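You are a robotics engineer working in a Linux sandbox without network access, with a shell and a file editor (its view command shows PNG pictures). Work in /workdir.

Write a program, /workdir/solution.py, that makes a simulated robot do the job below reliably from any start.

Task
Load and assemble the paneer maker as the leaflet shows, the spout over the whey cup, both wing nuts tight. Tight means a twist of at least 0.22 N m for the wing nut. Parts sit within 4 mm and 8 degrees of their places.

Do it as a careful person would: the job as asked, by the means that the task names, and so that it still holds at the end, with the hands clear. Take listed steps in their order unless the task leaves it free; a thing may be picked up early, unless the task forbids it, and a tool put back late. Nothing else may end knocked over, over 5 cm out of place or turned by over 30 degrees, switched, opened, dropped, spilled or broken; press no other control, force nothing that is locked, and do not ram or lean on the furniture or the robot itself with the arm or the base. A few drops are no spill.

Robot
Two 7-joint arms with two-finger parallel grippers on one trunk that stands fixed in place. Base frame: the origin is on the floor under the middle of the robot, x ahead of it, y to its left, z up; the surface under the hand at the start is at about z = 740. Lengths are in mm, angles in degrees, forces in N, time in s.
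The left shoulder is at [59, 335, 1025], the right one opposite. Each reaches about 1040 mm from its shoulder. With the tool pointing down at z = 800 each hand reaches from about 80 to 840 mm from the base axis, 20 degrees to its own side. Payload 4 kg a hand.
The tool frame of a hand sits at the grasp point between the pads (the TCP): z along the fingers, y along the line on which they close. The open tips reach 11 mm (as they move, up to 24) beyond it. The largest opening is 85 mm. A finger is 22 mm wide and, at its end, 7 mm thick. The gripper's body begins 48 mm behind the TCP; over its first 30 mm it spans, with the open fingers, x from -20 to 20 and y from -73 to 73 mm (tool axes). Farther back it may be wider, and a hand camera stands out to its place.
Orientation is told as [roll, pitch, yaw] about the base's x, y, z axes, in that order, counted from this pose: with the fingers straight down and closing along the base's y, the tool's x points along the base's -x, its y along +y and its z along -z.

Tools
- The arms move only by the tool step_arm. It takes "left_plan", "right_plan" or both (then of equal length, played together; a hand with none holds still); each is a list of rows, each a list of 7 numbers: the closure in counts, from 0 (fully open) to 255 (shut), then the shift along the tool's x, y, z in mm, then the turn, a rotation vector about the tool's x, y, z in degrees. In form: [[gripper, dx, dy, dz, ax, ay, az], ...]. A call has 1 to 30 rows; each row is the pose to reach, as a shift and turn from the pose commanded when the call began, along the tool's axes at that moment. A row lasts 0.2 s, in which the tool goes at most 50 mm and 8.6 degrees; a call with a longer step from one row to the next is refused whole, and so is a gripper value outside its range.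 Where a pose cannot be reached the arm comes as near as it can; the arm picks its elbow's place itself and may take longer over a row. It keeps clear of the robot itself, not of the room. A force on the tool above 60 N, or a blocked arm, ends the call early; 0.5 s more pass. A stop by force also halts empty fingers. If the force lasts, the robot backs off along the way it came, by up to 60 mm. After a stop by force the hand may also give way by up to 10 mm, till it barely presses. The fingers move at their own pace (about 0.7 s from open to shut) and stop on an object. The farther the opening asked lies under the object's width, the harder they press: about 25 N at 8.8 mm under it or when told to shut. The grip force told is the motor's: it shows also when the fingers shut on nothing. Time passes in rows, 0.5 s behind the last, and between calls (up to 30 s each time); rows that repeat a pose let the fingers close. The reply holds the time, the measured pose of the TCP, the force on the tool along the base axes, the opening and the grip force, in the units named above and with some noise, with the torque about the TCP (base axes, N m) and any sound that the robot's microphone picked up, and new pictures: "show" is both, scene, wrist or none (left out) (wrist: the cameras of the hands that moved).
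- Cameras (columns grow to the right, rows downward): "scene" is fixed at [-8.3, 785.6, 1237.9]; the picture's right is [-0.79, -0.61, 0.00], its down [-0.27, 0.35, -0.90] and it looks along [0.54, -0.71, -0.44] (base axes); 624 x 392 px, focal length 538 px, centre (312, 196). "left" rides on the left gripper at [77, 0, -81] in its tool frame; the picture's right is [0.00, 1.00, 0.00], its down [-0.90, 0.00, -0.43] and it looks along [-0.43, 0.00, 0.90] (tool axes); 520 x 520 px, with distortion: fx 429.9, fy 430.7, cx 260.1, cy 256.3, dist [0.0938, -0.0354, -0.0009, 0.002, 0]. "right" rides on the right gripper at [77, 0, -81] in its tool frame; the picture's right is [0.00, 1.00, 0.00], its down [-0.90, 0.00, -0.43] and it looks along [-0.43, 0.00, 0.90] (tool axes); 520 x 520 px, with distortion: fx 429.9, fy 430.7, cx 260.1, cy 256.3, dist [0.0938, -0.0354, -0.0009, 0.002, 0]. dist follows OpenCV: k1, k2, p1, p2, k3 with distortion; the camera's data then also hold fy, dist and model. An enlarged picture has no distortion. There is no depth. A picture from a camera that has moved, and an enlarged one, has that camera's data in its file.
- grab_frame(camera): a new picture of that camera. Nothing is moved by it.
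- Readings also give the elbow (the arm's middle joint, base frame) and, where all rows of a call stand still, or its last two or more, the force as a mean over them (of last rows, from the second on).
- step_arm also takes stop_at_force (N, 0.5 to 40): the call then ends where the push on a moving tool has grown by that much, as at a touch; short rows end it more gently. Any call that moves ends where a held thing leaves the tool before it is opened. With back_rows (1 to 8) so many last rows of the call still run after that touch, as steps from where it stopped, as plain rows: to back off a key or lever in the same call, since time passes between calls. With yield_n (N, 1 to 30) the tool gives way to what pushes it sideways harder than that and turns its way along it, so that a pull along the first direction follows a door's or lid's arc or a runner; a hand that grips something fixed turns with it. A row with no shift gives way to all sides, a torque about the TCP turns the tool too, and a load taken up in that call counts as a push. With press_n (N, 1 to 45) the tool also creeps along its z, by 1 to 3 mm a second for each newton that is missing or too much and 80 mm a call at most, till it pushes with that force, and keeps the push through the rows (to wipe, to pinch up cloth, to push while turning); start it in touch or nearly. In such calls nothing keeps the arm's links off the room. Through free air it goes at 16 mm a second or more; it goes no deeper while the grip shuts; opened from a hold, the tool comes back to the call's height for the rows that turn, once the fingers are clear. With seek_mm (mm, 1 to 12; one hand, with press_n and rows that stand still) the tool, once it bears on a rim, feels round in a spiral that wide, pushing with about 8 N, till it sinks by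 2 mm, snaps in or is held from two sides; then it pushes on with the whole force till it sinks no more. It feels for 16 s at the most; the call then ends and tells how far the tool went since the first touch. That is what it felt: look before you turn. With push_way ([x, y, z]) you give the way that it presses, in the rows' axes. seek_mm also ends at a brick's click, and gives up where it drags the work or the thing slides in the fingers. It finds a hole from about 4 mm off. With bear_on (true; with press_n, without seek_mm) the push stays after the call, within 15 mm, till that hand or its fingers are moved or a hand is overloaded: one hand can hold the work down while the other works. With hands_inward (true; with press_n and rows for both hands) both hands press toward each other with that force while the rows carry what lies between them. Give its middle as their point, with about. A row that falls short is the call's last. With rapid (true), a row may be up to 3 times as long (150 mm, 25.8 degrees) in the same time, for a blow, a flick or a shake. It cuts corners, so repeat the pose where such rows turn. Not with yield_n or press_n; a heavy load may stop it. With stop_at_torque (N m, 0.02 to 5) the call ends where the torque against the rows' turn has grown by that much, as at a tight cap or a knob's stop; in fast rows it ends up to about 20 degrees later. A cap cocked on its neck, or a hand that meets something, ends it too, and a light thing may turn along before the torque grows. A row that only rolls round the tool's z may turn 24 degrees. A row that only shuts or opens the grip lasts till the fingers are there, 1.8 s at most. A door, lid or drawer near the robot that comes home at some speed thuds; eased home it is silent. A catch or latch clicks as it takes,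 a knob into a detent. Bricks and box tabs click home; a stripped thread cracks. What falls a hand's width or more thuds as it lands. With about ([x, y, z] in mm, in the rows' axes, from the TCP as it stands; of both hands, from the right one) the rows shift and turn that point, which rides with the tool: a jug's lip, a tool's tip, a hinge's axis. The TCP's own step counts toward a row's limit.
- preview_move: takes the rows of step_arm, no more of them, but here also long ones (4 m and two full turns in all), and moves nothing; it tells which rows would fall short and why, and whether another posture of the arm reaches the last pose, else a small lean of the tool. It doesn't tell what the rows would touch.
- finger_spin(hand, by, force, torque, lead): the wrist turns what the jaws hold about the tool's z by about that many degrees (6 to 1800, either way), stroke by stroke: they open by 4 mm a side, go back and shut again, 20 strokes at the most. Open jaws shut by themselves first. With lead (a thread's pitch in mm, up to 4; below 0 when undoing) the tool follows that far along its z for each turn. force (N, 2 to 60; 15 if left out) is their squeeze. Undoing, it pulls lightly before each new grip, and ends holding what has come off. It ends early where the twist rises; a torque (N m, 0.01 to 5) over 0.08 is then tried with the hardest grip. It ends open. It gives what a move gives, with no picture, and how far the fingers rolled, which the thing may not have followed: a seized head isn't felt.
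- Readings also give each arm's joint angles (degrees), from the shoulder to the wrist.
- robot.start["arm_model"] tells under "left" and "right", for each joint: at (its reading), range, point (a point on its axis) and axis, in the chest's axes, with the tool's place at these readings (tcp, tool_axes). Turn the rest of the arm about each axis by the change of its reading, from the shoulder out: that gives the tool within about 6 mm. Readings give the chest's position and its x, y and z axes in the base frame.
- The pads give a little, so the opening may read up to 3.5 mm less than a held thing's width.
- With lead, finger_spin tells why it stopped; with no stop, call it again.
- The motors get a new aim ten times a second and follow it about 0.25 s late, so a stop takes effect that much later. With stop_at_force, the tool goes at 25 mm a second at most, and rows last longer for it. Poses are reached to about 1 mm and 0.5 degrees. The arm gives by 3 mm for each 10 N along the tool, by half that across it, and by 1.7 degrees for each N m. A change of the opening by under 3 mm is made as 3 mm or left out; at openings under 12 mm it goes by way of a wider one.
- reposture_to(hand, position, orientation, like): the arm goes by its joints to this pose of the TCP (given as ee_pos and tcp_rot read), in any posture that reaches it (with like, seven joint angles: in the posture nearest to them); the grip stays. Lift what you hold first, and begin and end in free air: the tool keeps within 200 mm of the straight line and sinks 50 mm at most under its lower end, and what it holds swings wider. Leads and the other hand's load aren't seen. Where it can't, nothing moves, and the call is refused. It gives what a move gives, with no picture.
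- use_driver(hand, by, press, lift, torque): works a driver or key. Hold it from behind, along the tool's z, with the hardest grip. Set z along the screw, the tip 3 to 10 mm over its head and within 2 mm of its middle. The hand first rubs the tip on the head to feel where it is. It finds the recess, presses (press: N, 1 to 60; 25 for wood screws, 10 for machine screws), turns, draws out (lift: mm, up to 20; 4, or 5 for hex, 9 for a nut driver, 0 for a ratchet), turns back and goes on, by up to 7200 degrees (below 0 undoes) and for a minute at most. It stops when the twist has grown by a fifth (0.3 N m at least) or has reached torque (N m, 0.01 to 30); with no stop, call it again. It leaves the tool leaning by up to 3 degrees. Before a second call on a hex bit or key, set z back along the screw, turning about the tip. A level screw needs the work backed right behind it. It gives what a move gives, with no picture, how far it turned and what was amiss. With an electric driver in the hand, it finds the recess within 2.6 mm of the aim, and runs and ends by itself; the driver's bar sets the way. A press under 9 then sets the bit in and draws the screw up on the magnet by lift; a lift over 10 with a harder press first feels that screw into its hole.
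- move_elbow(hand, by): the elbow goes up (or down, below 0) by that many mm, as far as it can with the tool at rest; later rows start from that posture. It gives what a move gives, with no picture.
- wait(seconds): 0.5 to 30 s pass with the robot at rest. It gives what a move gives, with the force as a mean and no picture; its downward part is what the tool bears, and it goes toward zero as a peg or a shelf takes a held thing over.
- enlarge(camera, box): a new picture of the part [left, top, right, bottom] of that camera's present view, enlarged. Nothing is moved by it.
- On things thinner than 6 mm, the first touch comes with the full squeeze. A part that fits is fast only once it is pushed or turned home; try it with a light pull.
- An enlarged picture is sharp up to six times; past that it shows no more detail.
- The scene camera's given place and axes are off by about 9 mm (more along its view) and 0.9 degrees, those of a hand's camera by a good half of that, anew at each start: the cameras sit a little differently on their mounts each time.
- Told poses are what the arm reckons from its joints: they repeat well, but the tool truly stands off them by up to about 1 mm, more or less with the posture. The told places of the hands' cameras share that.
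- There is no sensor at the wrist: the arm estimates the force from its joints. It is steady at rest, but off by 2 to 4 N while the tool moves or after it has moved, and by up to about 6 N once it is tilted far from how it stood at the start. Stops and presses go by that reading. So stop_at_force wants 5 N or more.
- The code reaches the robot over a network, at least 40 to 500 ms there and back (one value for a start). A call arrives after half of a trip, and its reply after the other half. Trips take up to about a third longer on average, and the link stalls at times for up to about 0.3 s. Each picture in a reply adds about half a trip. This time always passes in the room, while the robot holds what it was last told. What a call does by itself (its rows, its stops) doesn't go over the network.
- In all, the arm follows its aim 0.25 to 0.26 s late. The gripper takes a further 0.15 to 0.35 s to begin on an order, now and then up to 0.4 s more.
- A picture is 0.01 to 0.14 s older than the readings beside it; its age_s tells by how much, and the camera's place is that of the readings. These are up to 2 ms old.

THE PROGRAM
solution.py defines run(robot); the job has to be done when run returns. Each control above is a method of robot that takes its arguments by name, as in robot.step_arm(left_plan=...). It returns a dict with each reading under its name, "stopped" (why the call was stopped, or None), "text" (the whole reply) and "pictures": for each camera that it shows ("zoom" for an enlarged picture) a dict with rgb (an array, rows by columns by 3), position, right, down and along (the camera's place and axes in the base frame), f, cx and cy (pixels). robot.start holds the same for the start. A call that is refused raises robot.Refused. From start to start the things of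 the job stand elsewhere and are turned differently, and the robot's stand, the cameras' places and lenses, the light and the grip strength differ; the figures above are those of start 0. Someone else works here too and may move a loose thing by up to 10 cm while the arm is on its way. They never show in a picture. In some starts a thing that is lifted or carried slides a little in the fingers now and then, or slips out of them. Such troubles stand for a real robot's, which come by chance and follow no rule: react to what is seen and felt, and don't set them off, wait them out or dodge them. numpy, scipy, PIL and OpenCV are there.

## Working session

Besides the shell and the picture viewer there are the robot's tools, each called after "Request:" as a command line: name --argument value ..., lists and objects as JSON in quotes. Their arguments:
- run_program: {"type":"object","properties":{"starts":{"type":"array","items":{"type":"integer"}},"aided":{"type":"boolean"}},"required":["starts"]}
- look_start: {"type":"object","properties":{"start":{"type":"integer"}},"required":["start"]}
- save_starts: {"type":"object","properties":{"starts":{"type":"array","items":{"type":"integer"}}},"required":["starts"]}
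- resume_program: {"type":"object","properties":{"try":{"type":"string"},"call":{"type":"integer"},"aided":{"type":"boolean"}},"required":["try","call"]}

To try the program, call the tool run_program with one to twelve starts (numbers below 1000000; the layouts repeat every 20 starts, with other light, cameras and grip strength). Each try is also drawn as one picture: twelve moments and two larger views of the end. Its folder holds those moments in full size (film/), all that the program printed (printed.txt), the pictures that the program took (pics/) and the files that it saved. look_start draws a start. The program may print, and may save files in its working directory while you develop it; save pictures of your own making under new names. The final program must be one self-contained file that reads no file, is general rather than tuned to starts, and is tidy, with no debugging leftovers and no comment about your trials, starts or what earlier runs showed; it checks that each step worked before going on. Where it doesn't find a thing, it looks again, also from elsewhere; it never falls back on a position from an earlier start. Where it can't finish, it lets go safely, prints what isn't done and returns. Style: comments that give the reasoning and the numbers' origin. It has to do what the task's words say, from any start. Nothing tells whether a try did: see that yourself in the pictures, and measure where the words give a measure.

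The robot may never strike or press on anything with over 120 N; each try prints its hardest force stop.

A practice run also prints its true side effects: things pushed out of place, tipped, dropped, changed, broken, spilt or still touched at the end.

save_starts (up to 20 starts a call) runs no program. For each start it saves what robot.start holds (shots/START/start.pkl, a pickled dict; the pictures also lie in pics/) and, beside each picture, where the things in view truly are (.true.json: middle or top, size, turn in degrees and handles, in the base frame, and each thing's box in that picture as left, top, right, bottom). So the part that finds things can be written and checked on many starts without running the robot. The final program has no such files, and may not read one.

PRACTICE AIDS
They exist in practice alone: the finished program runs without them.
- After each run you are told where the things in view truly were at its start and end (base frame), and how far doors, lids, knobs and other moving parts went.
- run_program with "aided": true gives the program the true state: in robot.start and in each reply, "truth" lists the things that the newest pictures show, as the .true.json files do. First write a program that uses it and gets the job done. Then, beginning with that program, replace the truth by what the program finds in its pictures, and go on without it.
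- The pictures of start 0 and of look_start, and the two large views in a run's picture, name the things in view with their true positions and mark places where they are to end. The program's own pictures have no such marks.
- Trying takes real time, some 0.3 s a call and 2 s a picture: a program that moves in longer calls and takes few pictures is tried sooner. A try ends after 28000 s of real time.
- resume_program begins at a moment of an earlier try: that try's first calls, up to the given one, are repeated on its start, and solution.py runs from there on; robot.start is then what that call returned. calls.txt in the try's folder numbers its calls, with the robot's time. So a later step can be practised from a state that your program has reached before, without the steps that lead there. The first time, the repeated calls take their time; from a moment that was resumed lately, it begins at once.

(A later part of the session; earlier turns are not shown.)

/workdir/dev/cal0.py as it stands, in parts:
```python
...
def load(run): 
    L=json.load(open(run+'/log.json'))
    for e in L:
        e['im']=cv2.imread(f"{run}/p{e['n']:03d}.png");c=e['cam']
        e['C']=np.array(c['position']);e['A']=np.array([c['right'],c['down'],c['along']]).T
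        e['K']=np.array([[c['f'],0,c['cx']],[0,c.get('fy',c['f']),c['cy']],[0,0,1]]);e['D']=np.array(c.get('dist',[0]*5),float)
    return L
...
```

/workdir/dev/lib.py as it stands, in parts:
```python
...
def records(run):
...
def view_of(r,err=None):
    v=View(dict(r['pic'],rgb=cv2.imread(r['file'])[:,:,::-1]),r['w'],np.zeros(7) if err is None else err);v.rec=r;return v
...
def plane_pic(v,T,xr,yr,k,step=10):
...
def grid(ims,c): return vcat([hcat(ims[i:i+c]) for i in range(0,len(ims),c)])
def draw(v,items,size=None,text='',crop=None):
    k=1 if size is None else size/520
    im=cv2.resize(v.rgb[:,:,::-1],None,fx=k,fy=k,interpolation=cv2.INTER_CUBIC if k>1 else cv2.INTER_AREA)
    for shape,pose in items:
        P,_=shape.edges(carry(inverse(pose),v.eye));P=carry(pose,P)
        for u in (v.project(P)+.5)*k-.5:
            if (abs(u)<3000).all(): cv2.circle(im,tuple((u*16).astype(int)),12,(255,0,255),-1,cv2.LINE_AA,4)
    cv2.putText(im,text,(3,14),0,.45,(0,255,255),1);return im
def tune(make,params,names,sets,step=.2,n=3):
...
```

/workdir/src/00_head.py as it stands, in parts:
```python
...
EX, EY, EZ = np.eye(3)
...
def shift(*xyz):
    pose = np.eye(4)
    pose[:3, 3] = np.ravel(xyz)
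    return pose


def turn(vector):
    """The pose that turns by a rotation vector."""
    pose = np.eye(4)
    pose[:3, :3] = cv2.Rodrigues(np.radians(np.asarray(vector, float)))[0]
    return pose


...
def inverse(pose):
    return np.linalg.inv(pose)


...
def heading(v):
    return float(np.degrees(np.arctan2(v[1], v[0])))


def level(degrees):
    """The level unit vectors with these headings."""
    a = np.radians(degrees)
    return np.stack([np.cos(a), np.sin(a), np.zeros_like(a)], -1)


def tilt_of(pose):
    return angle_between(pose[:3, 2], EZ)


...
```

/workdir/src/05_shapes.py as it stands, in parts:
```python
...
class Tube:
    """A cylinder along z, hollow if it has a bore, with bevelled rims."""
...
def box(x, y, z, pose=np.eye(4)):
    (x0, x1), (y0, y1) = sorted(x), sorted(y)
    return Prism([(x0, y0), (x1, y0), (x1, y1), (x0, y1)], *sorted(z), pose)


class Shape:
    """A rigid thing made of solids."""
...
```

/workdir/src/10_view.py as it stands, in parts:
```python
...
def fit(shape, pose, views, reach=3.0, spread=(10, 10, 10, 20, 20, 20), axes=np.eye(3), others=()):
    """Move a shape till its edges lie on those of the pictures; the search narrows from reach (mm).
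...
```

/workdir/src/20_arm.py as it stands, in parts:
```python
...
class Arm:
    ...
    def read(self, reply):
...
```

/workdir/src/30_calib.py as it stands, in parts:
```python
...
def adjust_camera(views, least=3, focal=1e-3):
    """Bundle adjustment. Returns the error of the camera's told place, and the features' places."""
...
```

Request:
run_program --starts '[0]' --aided true

```text
start 0: the program ran to its end; ended at 218 s after 108 calls; force stops 0; side effects: none; picture: runs/010_start0/film.png
truly, at the start (base frame, mm): paneer maker base middle [468.0, 32.0, 846.0], turned 169.0 degrees; drip dish middle [606.0, 411.0, 759.0], turned -40.0 degrees; whey cup middle [344.0, -166.0, 762.0], turned 71.0 degrees; drain disc middle [378.0, 370.0, 754.0], turned 103.0 degrees; cake of curd middle [474.0, 343.0, 758.0], turned -72.0 degrees; drain disc middle [474.0, 450.0, 754.0], turned -84.0 degrees; cake of curd middle [369.0, 218.0, 758.0], turned 9.0 degrees; cheese hoop middle [561.0, 238.0, 781.0], turned 23.0 degrees; follower middle [451.0, 232.0, 768.0], turned 13.0 degrees; press bar middle [580.0, -236.0, 757.0], turned -76.0 degrees; spring seat middle [319.0, -354.0, 750.0], turned 89.0 degrees; press spring middle [399.0, -175.0, 765.0], turned 130.0 degrees; thick washer middle [477.0, -172.0, 752.0], turned 149.0 degrees; spring seat middle [464.0, -231.0, 754.0], turned -19.0 degrees; press spring middle [512.0, -289.0, 765.0], turned 164.0 degrees; thick washer middle [510.0, -348.0, 752.0], turned -173.0 degrees
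truly, at the end (base frame, mm): paneer maker base middle [468.0, 32.0, 846.0], turned 169.0 degrees; drip dish middle [606.0, 411.0, 759.0], turned -40.0 degrees; whey cup middle [344.0, -166.0, 762.0], turned 71.0 degrees; drain disc middle [378.0, 370.0, 754.0], turned 103.0 degrees; cake of curd middle [474.0, 343.0, 758.0], turned -72.0 degrees; drain disc middle [474.0, 450.0, 754.0], turned -84.0 degrees; cake of curd middle [369.0, 218.0, 758.0], turned 9.0 degrees; cheese hoop middle [561.0, 238.0, 781.0], turned 23.0 degrees; follower middle [451.0, 232.0, 768.0], turned 13.0 degrees; press bar middle [580.0, -236.0, 757.0], turned -76.0 degrees; spring seat middle [319.0, -354.0, 750.0], turned 89.0 degrees; press spring middle [399.0, -175.0, 765.0], turned 130.0 degrees; thick washer middle [477.0, -172.0, 752.0], turned 149.0 degrees; spring seat middle [464.0, -231.0, 754.0], turned -19.0 degrees; press spring middle [512.0, -289.0, 765.0], turned 164.0 degrees; thick washer middle [510.0, -348.0, 752.0], turned -173.0 degrees
```

```bash
cd /workdir && cat runs/010_start0/out.txt; cat > tmp/a.py <<'E'
exec(open('dev/lib.py').read())
R=records('runs/010_start0')
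print([r['tag'] for r in R])
ims=[]
for t in ('cup','spring','seat','washer','nut','bar'):
    ims+=[cv2.resize(cv2.imread(r['file']),(260,260),interpolation=cv2.INTER_AREA) for r in R if r['tag']==t]
cv2.imwrite('tmp/a.png',grid(ims,8))
ims=[]
for t in ('base','ped','tip1','sh1'):
    ims+=[cv2.resize(cv2.imread(r['file']),(400,400),interpolation=cv2.INTER_AREA) for r in R if r['tag']==t]
cv2.imwrite('tmp/b.png',grid(ims,4))
E
python3 tmp/a.py
```

```text
['cal', 'cal', 'cal', 'cal', 'cal', 'cal', 'cal', 'cal', 'cup', 'spring', 'seat', 'washer', 'nut', 'bar', 'board', 'cup', 'spring', 'seat', 'washer', 'nut', 'bar', 'board', 'cup', 'spring', 'seat', 'washer', 'nut', 'bar', 'board', 'cup', 'spring', 'seat', 'washer', 'nut', 'bar', 'board', 'base', 'ped', 'tip1', 'tip2', 'sh1', 'base', 'ped', 'tip1', 'tip2', 'sh1', 'base', 'ped', 'tip1', 'tip2', 'sh1', 'base', 'ped', 'tip1', 'tip2', 'sh1', 'fingers', 'fingers', 'fingers', 'fingers', 'fingers', 'fingers']
```

View /workdir/tmp/a.png

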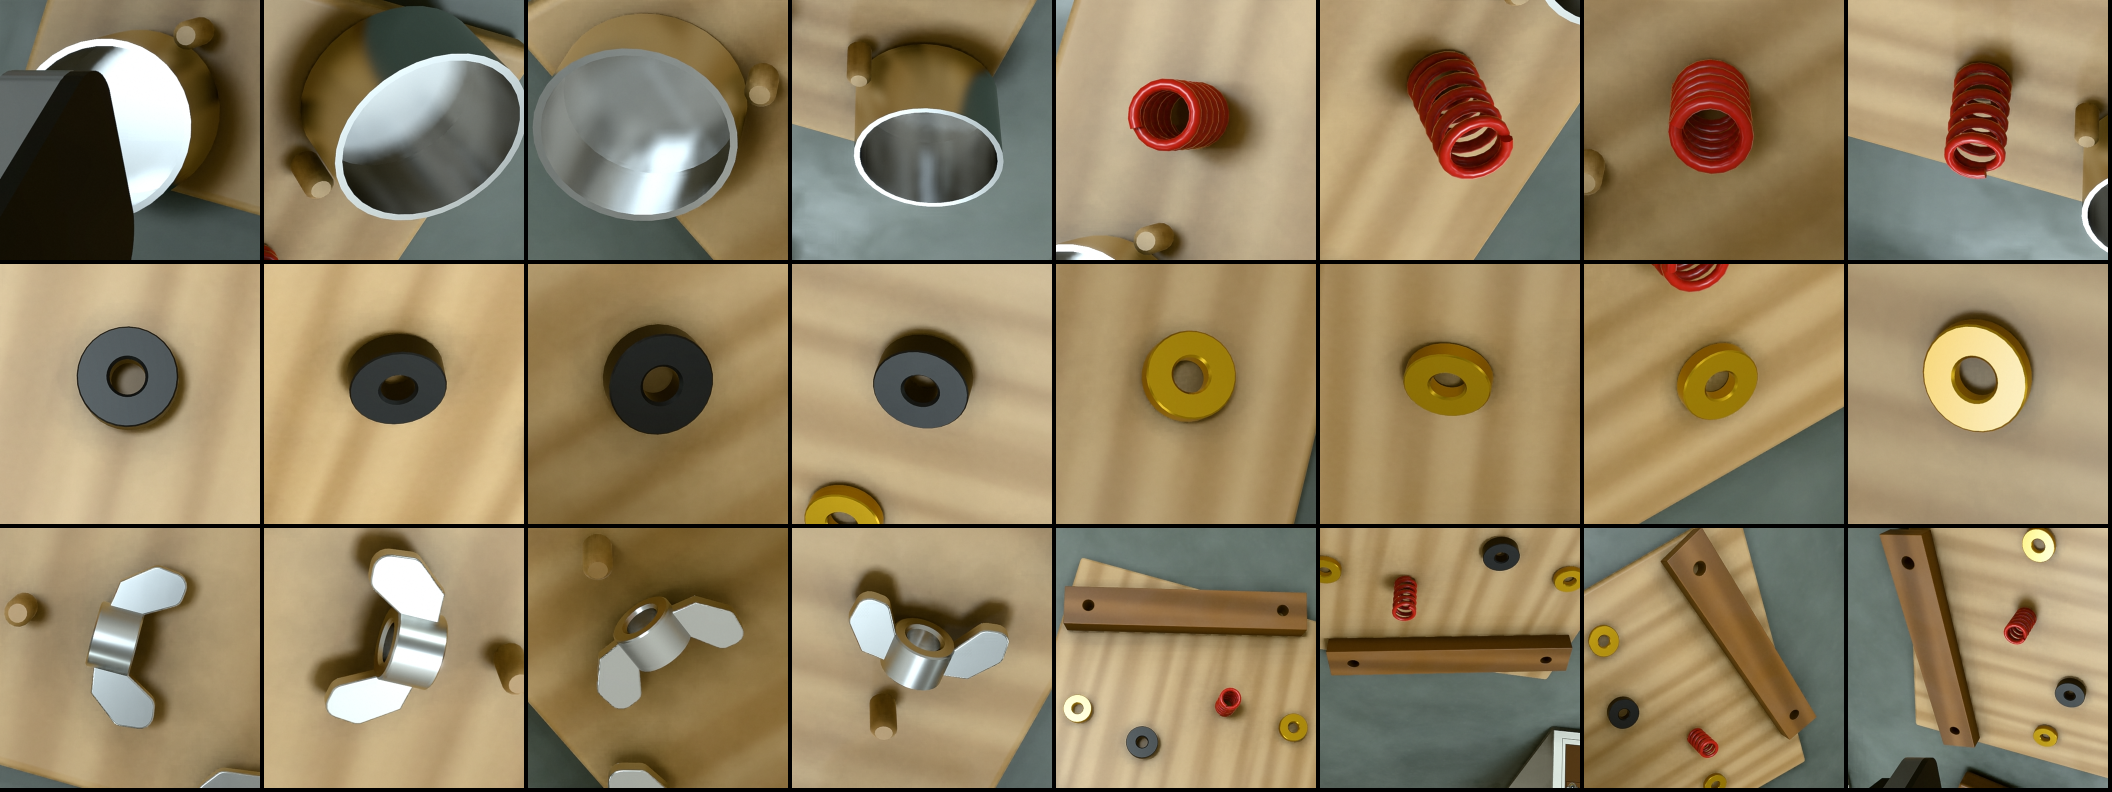

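View /workdir/tmp/b.png

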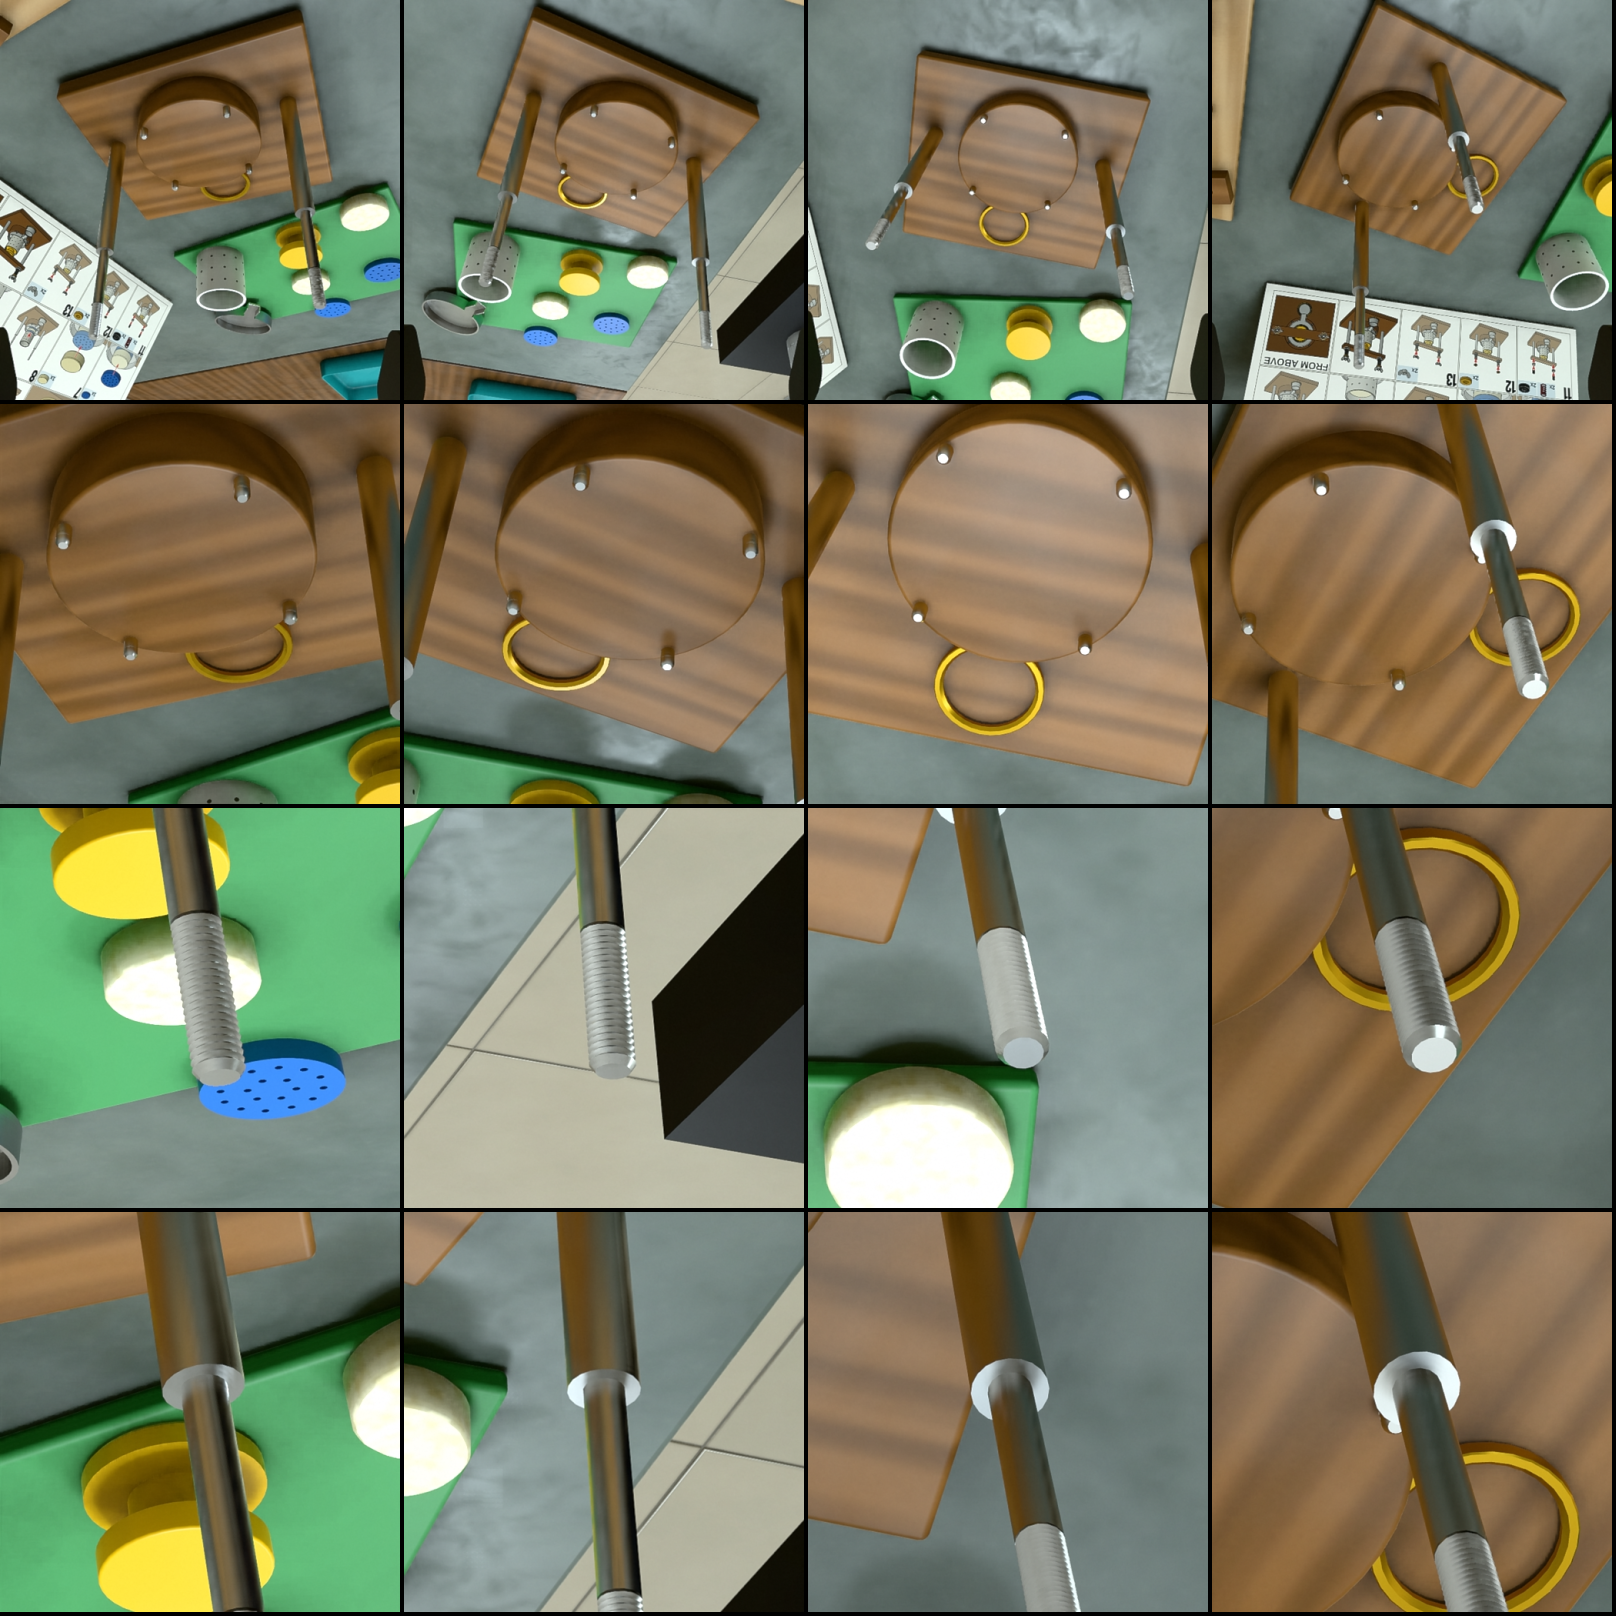

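```bash
cd /workdir && cat > tmp/a.py <<'E'
exec(open('dev/lib.py').read())
def V_(run,side):
    R=[r for r in records(run) if r['cam']==side]
    f='tmp/e_%s_%s.pkl'%(os.path.basename(run),side)
    if not os.path.exists(f): pickle.dump(adjust_camera([view_of(r) for r in R if r['tag']=='cal'])[0],open(f,'wb'))
    e=pickle.load(open(f,'rb'))
    return lambda *t:[view_of(r,e) for r in R if r['tag'] in t]
VL=V_('runs/009_start0','left');VR=V_('runs/010_start0','right')
def tube(r,h,bore=0,b=0,bb=0): return Shape(Tube(r,0,h,bore,b,bb))
def foll(r,h,a,c,n,b): return Shape(Tube(r,0,a,0,b),Tube(n,a,c),Tube(r,c,h,0,b))
jobs=[('cup',VR,tube,dict(r=20.5,h=25,bore=18.7),shift(344,-166,750)),
('seat',VR,tube,dict(r=13,h=8,bore=4.7,b=.3,bb=.7),shift(464,-231,750)),
('washer',VR,tube,dict(r=11.5,h=5,bore=4.6,b=.3,bb=.5),shift(510,-348,750)),
('disc',VL,tube,dict(r=27,h=8,b=.3),shift(378,370,750)),
('cake',VL,tube,dict(r=26,h=16,b=1),shift(474,343,750)),
('hoop',VL,tube,dict(r=31,h=62,bore=28,b=.2,bb=.6),shift(561,238,750)),
('follower',VL,foll,dict(r=27,h=36,a=8,c=26,n=15,b=.6),shift(451,232,750))]
if __name__=='__main__':
  ims=[]
  for n,VV,mk,p,T in jobs:
    V=VV(n);t=time.time();T,s=fit(mk(**p),T,V,3);t=time.time()-t
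    p,s2,sets=tune(mk,p,list(p),[(T,V)]);T=sets[0][0]
    print(n,round(t,2),round(s,2),p,s2,T[:3,3],round(tilt_of(T),2))
    ims+=[draw(v,[(mk(**p),T)],330) for v in V[-3:]]
  cv2.imwrite('tmp/a.png',grid(ims,6))
E
time python3 tmp/a.py
```

```text
cup 0.09 0.37 {'r': 20.5, 'h': 24.2, 'bore': 18.9} 0.443 [ 345.16 -165.64  748.75] 0.18
seat 0.1 0.48 {'r': 13.1, 'h': 8, 'bore': 4.6, 'b': 0.4, 'bb': 0.8} 0.491 [ 465.3  -231.18  748.55] 0.58
washer 0.1 0.52 {'r': 11.5, 'h': 4.8, 'bore': 4.6, 'b': 0.4, 'bb': 0.5} 0.529 [ 511.42 -348.39  748.93] 0.25
disc 0.07 0.49 {'r': 26.9, 'h': 7.9, 'b': 0.0} 0.621 [377.53 369.28 750.99] 0.36
cake 0.07 0.33 {'r': 25.8, 'h': 15.1, 'b': 0.0} 0.541 [473.52 341.83 750.95] 0.81
hoop 0.08 0.43 {'r': 31, 'h': 61.5, 'bore': 27.9, 'b': 0.1, 'bb': 0.9} 0.525 [560.57 236.5  751.37] 0.08
follower 0.08 0.2 {'r': 25.3, 'h': 35.9, 'a': 7.4, 'c': 27.2, 'n': 13.9, 'b': 0.8} 0.295 [450.84 229.83 750.13] 3.08
real	0m25.112s
user	0m28.863s
sys	0m0.196s
```

View /workdir/tmp/a.png

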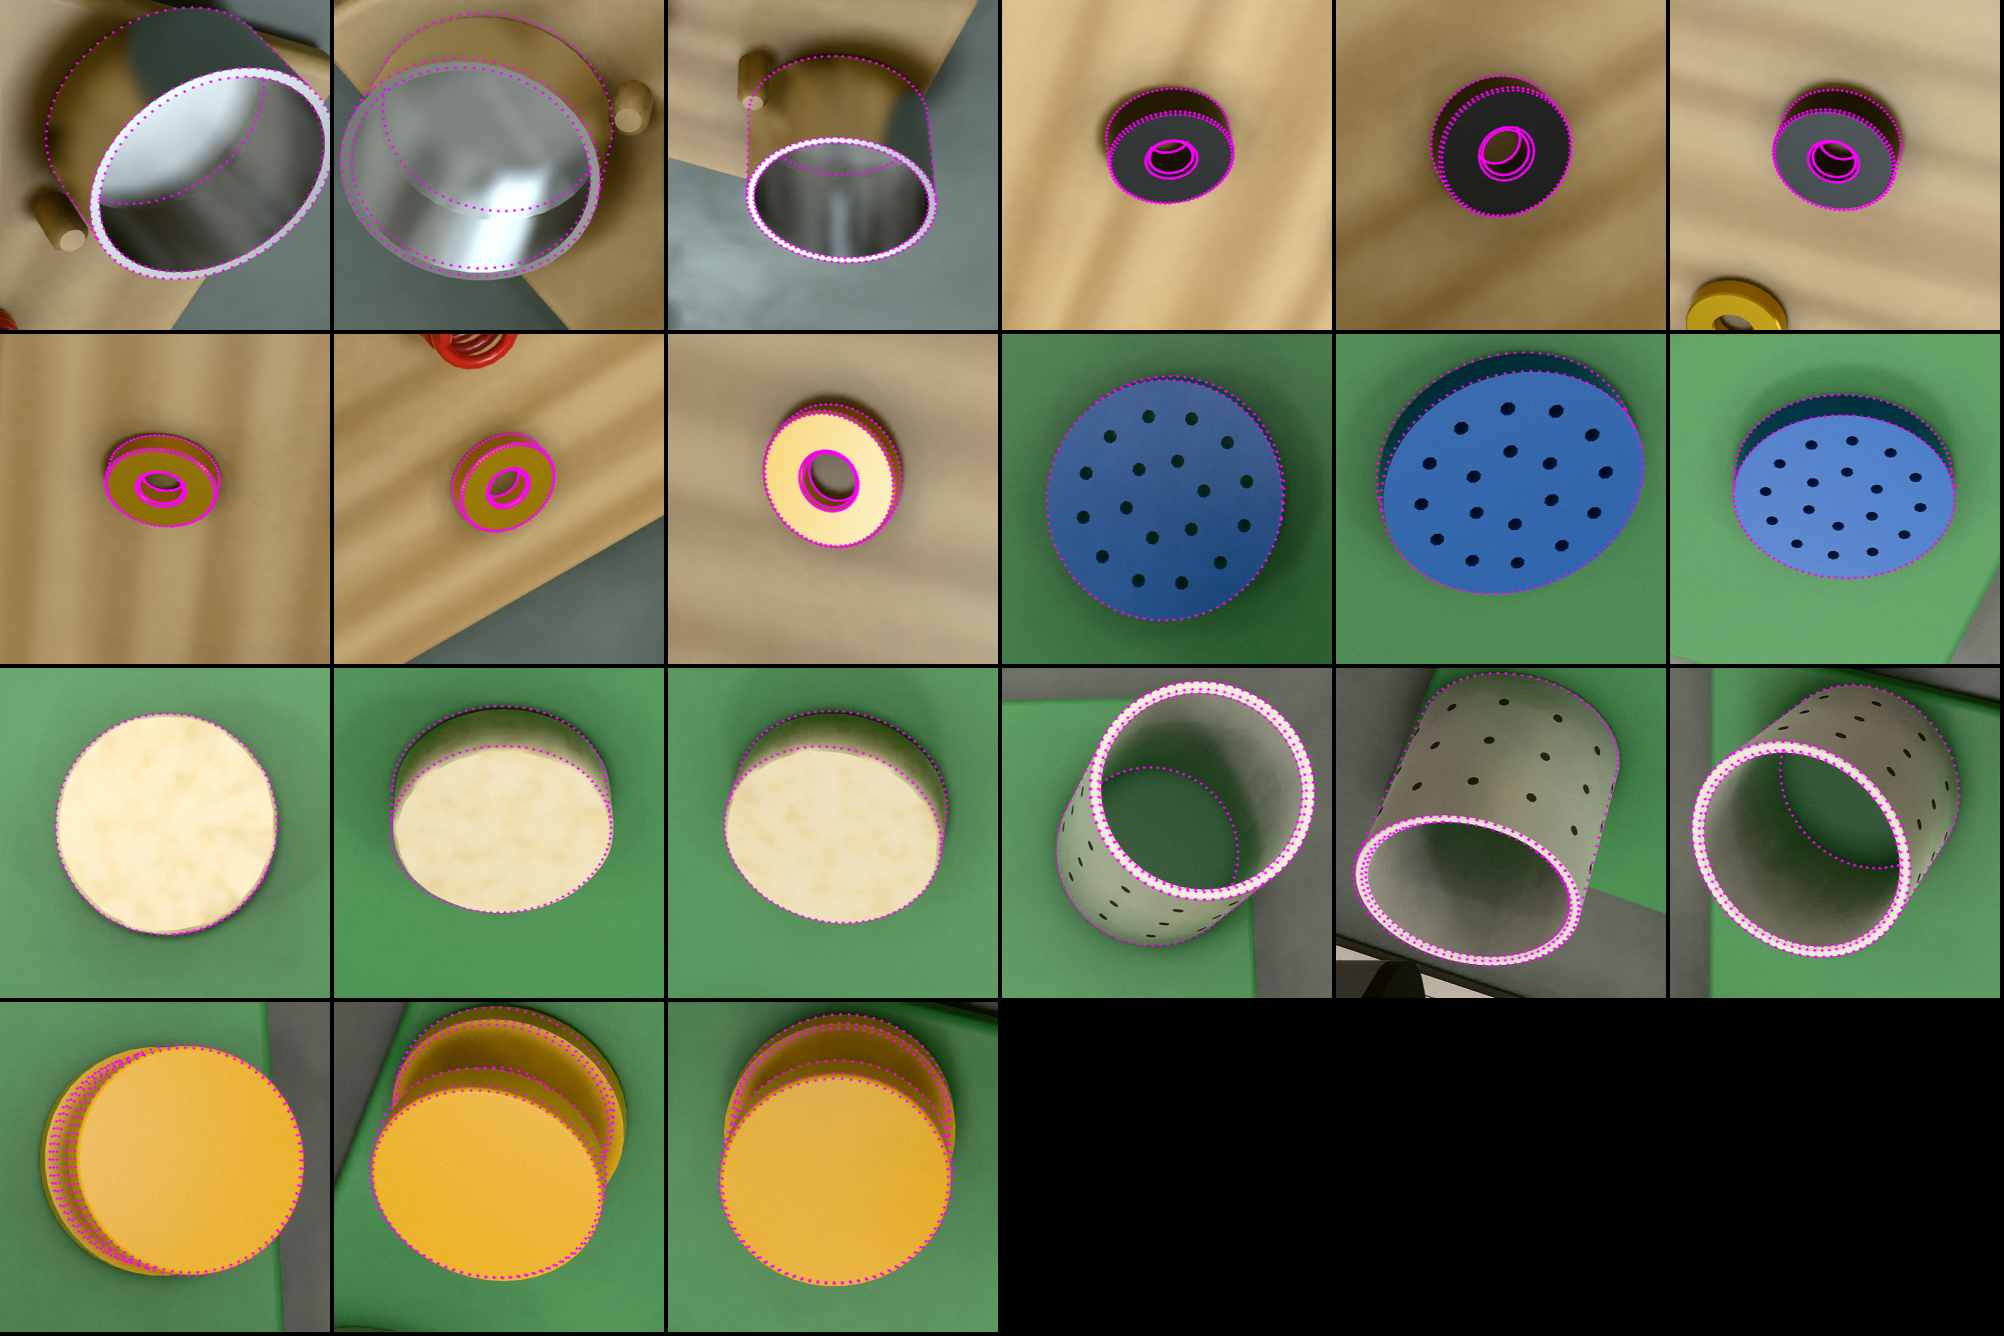

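```bash
cd /workdir && cp tmp/a.py dev/data0.py && sed -i '/^jobs=/,$d' dev/data0.py && cat > tmp/a.py <<'E'
exec(open('dev/data0.py').read())
def foll(r,r2,h,a,c,n,b): return Shape(Tube(r,0,a,0,b),Tube(n,a,c),Tube(r2,c,h,0,b))
def bar(l,w,h,x,r): return Shape(box((-l,l),(-w,w),(0,h)),*[Tube(r,h-.1,h,at=(s*x,0)) for s in(-1,1)])
def dish(r,h,bore,f): return Shape(Tube(r,0,h,bore),Tube(bore,f-1,f))
def base(lx,ly,top,px,py,r1,sh,r2,tip,pr,pt,pin,pinr,pinh,ry,ro,ri,rh,pb):
    return Shape(box((-lx,lx),(-ly,ly),(0,top)),Tube(pr,top,pt,0,pb,at=(0,py)),Tube(ro,top,top+rh,ri,at=(0,ry)),
      *[t for s in(-1,1) for t in (Tube(r1,top,sh,at=(s*px,py)),Tube(r2,sh,tip,0,1,at=(s*px,py)))],
      *[Tube(pinr,pt,pt+pinh,0,.7,at=(pin*level(a))[:2]+[0,py]) for a in(45,135,225,315)])
jobs=[(('follower',),VL,foll,dict(r=27,r2=25,h=36,a=8,c=27,n=14,b=.6),shift(451,231,751)),
(('bar',),VR,bar,dict(l=100,w=16,h=14,x=80,r=5),shift(581,-236,749)@turn(-76*EZ)),
(('dish',),VL,dish,dict(r=46,h=16,bore=43.5,f=3),shift(606,410,752)@turn(-40*EZ)@shift(0,11,0)),
(('base','ped','tip1','tip2','sh1'),VR,base,dict(lx=105,ly=95,top=20,px=80,py=26,r1=6.5,sh=140,r2=4,tip=212,pr=54,pt=48,pin=50,pinr=2.5,pinh=8,ry=-57,ro=26,ri=22,rh=3,pb=.6),shift(469,32,739)@turn(169*EZ))]
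ims=[]
for n,VV,mk,p,T in jobs:
    V=VV(*n);t=time.time();T,s=fit(mk(**p),T,V,6);T,s=fit(mk(**p),T,V,3);t=time.time()-t
    if n[0]=='base': V=V[::2]
    else: p,s2,sets=tune(mk,p,list(p),[(T,V)]);T=sets[0][0]
    print(n,round(t,2),round(s,2),p,s2,T[:3,3],round(tilt_of(T),2),heading(T[:,0]))
    pickle.dump(T,open('tmp/T_%s.pkl'%n[0],'wb'))
    ims+=[draw(v,[(mk(**p),T)],400) for v in (V[-3:] if n[0]!='base' else V[:6])]
cv2.imwrite('tmp/a.png',grid(ims,5))
E
time python3 tmp/a.py; python3 -c "
import json
for t in json.load(open('/workdir/shots/0/pics/000_scene.true.json'))['things'][:3]: print(t)"
```

```text
('follower',) 0.14 0.38 {'r': 26.9, 'r2': 24.8, 'h': 36.6, 'a': 8.7, 'c': 26.4, 'n': 12.8, 'b': 0.6} 0.454 [450.6  232.01 750.55] 1.0 0.0012777142222707507
('bar',) 0.14 0.69 {'l': 100, 'w': 16, 'h': 13.6, 'x': 80.2, 'r': 4.7} 0.745 [ 581.61 -236.15  748.76] 0.26 -75.75537124814113
('dish',) 0.12 0.38 {'r': 46, 'h': 15.1, 'bore': 43.4, 'f': 3.1} 0.478 [611.25 418.03 750.95] 11.86 -40.65116898237816
('base', 'ped', 'tip1', 'tip2', 'sh1') 1.24 0.16 {'lx': 105, 'ly': 95, 'top': 20, 'px': 80, 'py': 26, 'r1': 6.5, 'sh': 140, 'r2': 4, 'tip': 212, 'pr': 54, 'pt': 48, 'pin': 50, 'pinr': 2.5, 'pinh': 8, 'ry': -57, 'ro': 26, 'ri': 22, 'rh': 3, 'pb': 0.6} 0.478 [469.46  31.79 739.43] 0.96 169.51152259104649
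{'name': 'paneer maker base', 'centre': [468.0, 32.0, 846.0], 'size': [210.0, 190.0, 212.0], 'yaw': 169.0, 'tilt': 0, 'foot_top_z': [740.0, 952.0], 'box': [270, 103, 422, 266]}
{'name': 'drip dish', 'centre': [606.0, 411.0, 759.0], 'size': [92.0, 114.0, 16.0], 'yaw': -40.0, 'tilt': 12, 'foot_top_z': [736.0, 781.0], 'box': [85, 270, 166, 311]}
{'name': 'whey cup', 'centre': [344.0, -166.0, 762.0], 'size': [41.0, 41.0, 25.0], 'yaw': 71.0, 'tilt': 0, 'foot_top_z': [750.0, 775.0], 'box': [441, 184, 463, 204]}
real	0m13.362s
user	0m13.475s
sys	0m0.072s
```

View /workdir/tmp/a.png

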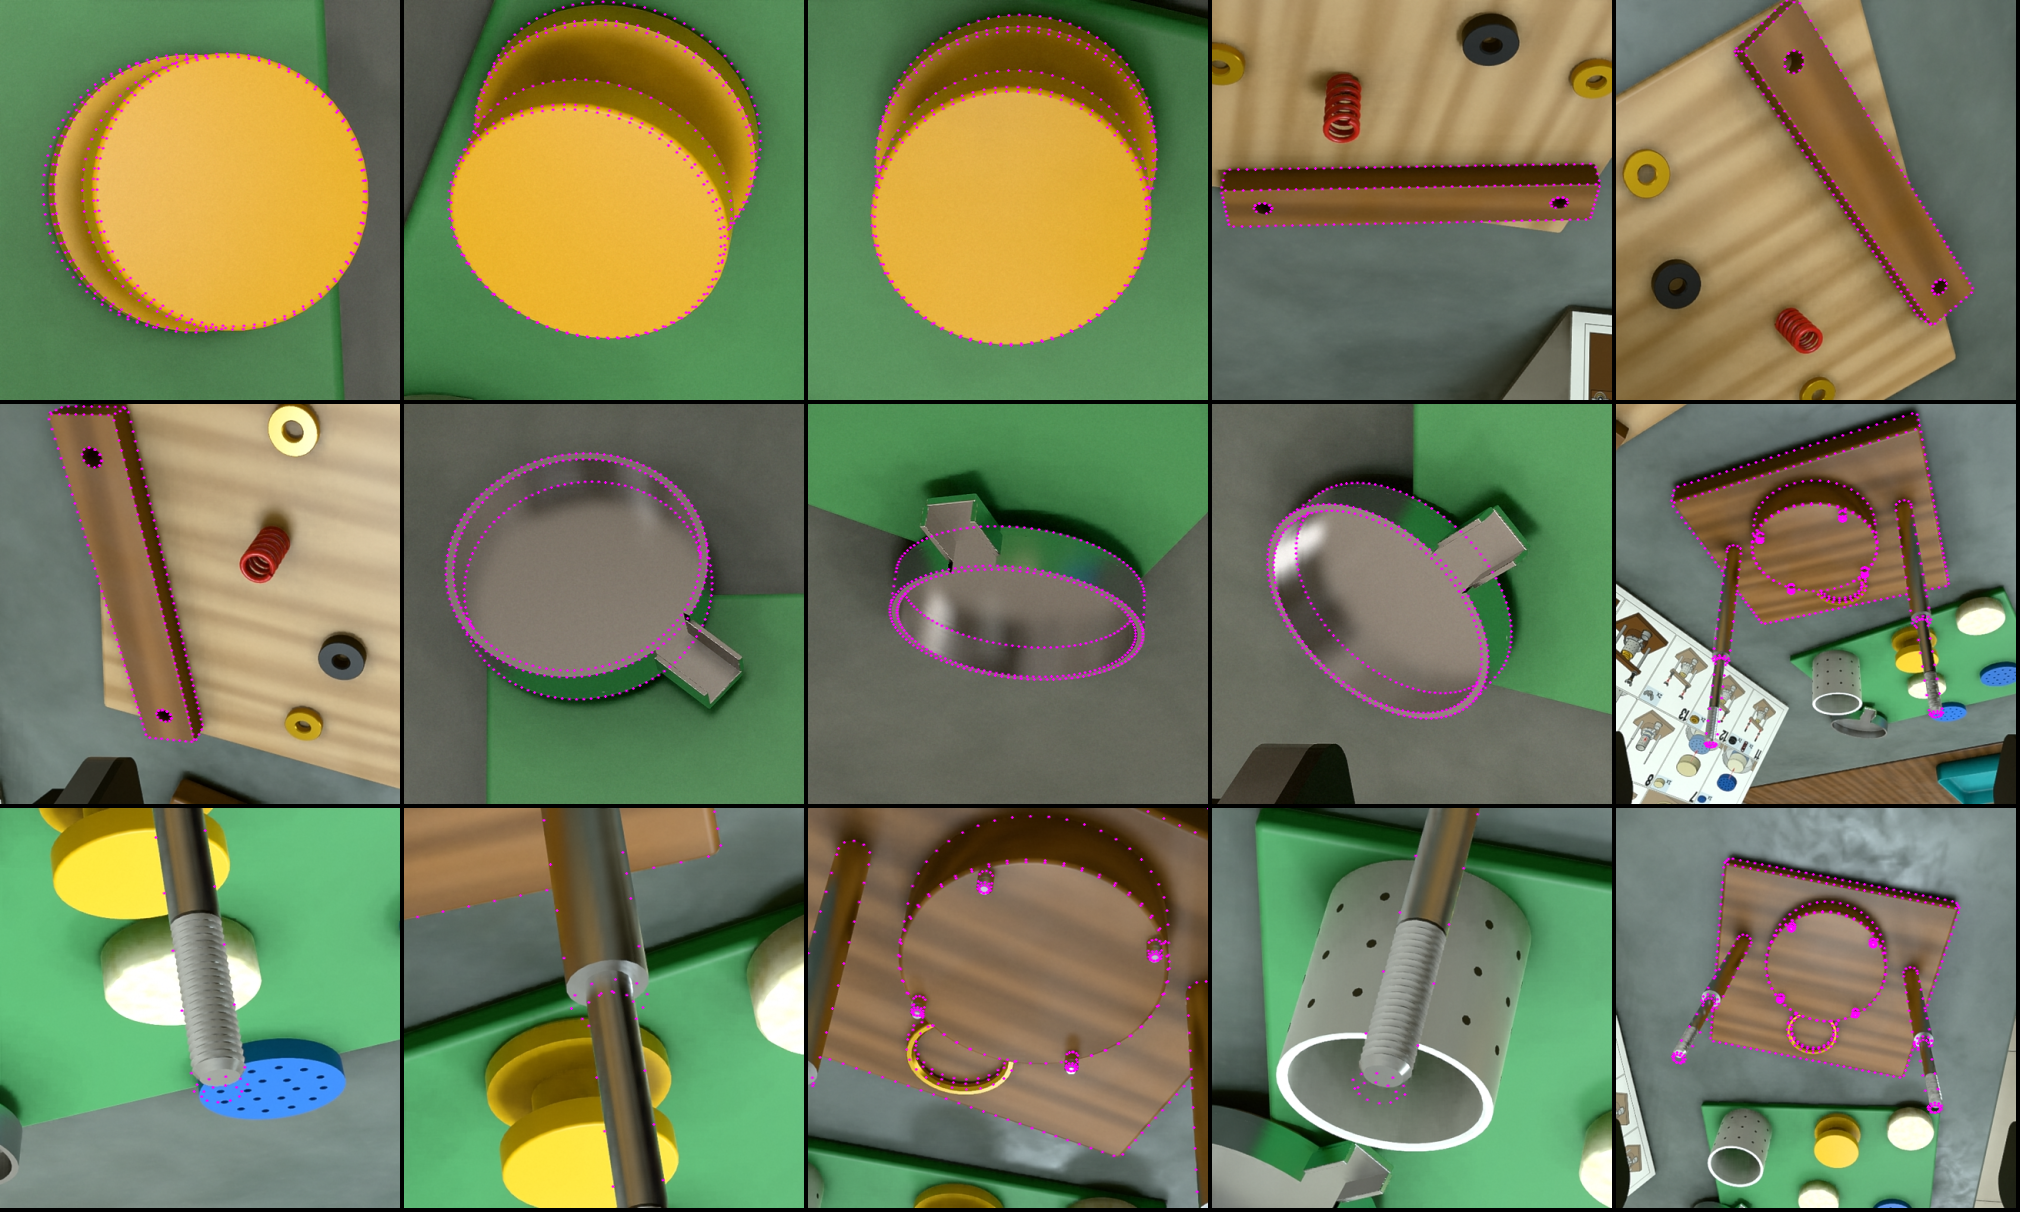

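```bash
cd /workdir && cat > tmp/a.py <<'E'
exec(open('dev/data0.py').read())
B=shift(469.4,31.8,738.7)@turn(169.4*EZ)
V=VR('base','ped','tip1','tip2','sh1')
flat=(10,10,10,.01,.01,5)
def go(name,sh,T,V,reach=4,sp=flat):
    best=max([fit(sh,T@shift(0,0,dz),V,reach,sp) for dz in(-3,0,3)],key=lambda r:r[1])
    T,s=fit(sh,best[0],V,1,sp)
    print(name,round(s,3),(inverse(B)@T)[:3,3],round(heading((inverse(B)@T)[:,0]),2));return T
for top in(18,19,20,22):
    T=go('slab%d'%top,Shape(box((-105,105),(-95,95),(-top,0))),B@shift(0,0,20),VR('base'))
for r in(53,54,55):go('ped%d'%r,Shape(Tube(r,-28,0,0,.8)),B@shift(0,26,48),VR('ped'))
for ro,ri,h in((26,22,3),(26,23,3),(26,23,4),(25.5,22.5,3),(25.5,22.5,4),(26.5,23.5,4),(25,22,3),(26,23,2)):go('ring%s'%((ro,ri,h),),Shape(Tube(ro,-h,0,ri)),B@shift(0,-58,23),VR('ped')[2:]+VR('tip1')[3:])
for a in(45,135,225,315):go('pin',Shape(Tube(2.5,-7,0,0,.7)),B@shift(50*level(a)+[0,26,55]),VR('ped'))
for s,t in((1,'tip1'),(-1,'tip2')):
  for r,b in((4,1),(4,1.2),(3.9,1.2)): go('tip%s'%((r,b),),Shape(Tube(r,-26,0,0,b)),B@shift(s*80,26,211),VR(t))
for r in(6.5,7,7.5):go('sh%s'%r,Shape(Tube(r,-100,0),Tube(4,0,60)),B@shift(80,26,138),VR('sh1'))
for z in (185,187,189):go('thr',Shape(Tube(4,-.1,0),Tube(3.9,0,60)),B@shift(80,26,z),VR('tip1'),2)
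E
time python3 tmp/a.py
```

```text
slab18 0.535 [-0.12 -0.36 19.5 ] 0.1
slab19 0.544 [-0.15 -1.39 19.64] 0.04
slab20 0.536 [-0.13 -1.5  19.91] 0.04
slab22 0.499 [-0.14 -1.43 19.78] 0.04
ped53 0.274 [-0.01 26.47 50.9 ] -0.0
ped54 0.362 [-0.05 24.96 49.02] 0.0
ped55 0.197 [-0.1  23.07 46.73] 0.0
ring(26, 22, 3) 0.165 [  0.04 -57.14  23.6 ] -0.0
ring(26, 23, 3) 0.232 [ -0.08 -57.7   26.35] -0.0
ring(26, 23, 4) 0.245 [ -0.12 -57.73  26.31] 0.0
ring(25.5, 22.5, 3) 0.228 [  0.43 -57.55  26.48] -0.0
ring(25.5, 22.5, 4) 0.238 [ -0.21 -57.87  25.45] 0.0
ring(26.5, 23.5, 4) 0.179 [ -1.79 -58.28  24.33] 0.0
ring(25, 22, 3) 0.223 [  0.14 -58.84  24.68] 0.0
ring(26, 23, 2) 0.23 [ -0.07 -57.7   26.36] 0.0
pin 0.341 [34.84 59.8  57.76] -0.0
pin 0.38 [-34.96  60.71  58.95] 0.0
pin 0.394 [-35.12  -9.7   58.79] 0.0
pin 0.317 [35.2  -9.33 58.8 ] -0.0
tip(4, 1) 0.45 [ 80.23  25.09 211.46] 0.0
tip(4, 1.2) 0.425 [ 80.24  25.1  211.44] -0.0
tip(3.9, 1.2) 0.348 [ 80.3   25.14 211.48] 0.0
tip(4, 1) 0.417 [-80.03  25.02 211.73] -0.0
tip(4, 1.2) 0.39 [-80.03  25.03 211.72] -0.0
tip(3.9, 1.2) 0.321 [-79.94  25.02 209.94] -0.0
sh6.5 0.317 [ 80.21  25.15 137.95] 0.0
sh7 0.578 [ 80.15  25.13 138.42] 0.0
sh7.5 0.297 [ 80.18  25.09 138.78] 0.0
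thr 0.364 [ 80.25  25.14 185.07] -0.0
thr 0.364 [ 80.25  25.14 185.07] -0.0
thr 0.364 [ 80.25  25.14 185.07] -0.0
real	0m6.307s
user	0m6.265s
sys	0m0.208s
```

```bash
cd /workdir && cat > tmp/a.py <<'E'
exec(open('dev/data0.py').read())
B=shift(469.4,31.8,738.7)@turn(169.4*EZ)@shift(0,-.9,0)
def base(lx,ly,top,py,sh,tip,pr,pt,pin,pinr,pinh,ry,ro,ri,rh,pb,pinb):
    return Shape(box((-lx,lx),(-ly,ly),(0,top)),Tube(pr,top,pt,0,pb,at=(0,py)),Tube(ro,top,top+rh,ri,at=(0,ry)),
      *[t for s in(-1,1) for t in (Tube(7,top,sh,at=(s*80,py)),Tube(4,sh,tip,0,1,at=(s*80,py)))],
      *[Tube(pinr,pt,pt+pinh,0,pinb,at=(pin*level(a))[:2]+[0,py]) for a in(45,135,225,315)])
p=dict(lx=105,ly=95,top=20,py=26,sh=138.3,tip=211.7,pr=54,pt=50,pin=49.7,pinr=2.5,pinh=8,ry=-57,ro=25.7,ri=22.7,rh=5.5,pb=.6,pinb=.7)
V=VR('base','ped')[2:]+VR('tip1')[3:]
p,s,sets=tune(base,p,'pr pt pin pinr pinh pinb ry ro ri rh'.split(),[(B,V)],n=2)
T=sets[0][0];print(p,s,T[:3,3],tilt_of(T))
ims=[draw(v,[(base(**p),T)],520) for v in VR('ped')[2:]]
V=VR('nut')
hub=Shape(Tube(8,0,10,4.3,.3,.5))
r=[fit(hub,shift(367,-258,756.5)@turn(a*EZ)@turn(100*EX)@shift(0,0,-10),V,3) for a in range(0,360,20)]
T,s=max(r,key=lambda r:r[1]);print(s,T,tilt_of(T))
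p,s,sets=tune(tube,dict(r=8,h=10,bore=4.3,b=.3,bb=.5),['r','h','bore','b','bb'],[(T,V)]);T=sets[0][0];print(p,s)
pickle.dump(T,open('tmp/T_nut.pkl','wb'))
ims+=[draw(v,[(tube(**p),T)],520) for v in V[2:]]
ims+=[plane_pic(v,T@turn(90*EX)@shift(0,0,-2.2),(-24,24),(-14,24),12,5) for v in V[:2]]
D=pickle.load(open('tmp/T_dish.pkl','rb'))
ims+=[plane_pic(v,D@shift(0,0,z),(-20,20),(-80,-30),8,5) for v,z in zip(VL('dish')[::2],(11,11))]
cv2.imwrite('tmp/a.png',grid(ims,4))
E
time python3 tmp/a.py
```

```text
{'lx': 105, 'ly': 95, 'top': 20, 'py': 26, 'sh': 138.3, 'tip': 211.7, 'pr': 53.6, 'pt': 50.8, 'pin': 49.9, 'pinr': 2.7, 'pinh': 8.4, 'ry': -58.0, 'ro': 25.3, 'ri': 22.7, 'rh': 6.5, 'pb': 0.6, 'pinb': 0.9} 0.244 [469.58  31.83 738.29] 0.3093725982723896
0.2848895920002414 [[   1.      0.      0.01  367.91]
 [   0.01   -0.08   -1.   -249.45]
 [   0.      1.     -0.08  756.76]
 [   0.      0.      0.      1.  ]] 94.62603743954917
{'r': 7.5, 'h': 11.6, 'bore': 5.0, 'b': 0.4, 'bb': 0.1} 0.447
real	0m27.646s
user	0m27.771s
sys	0m0.052s
```

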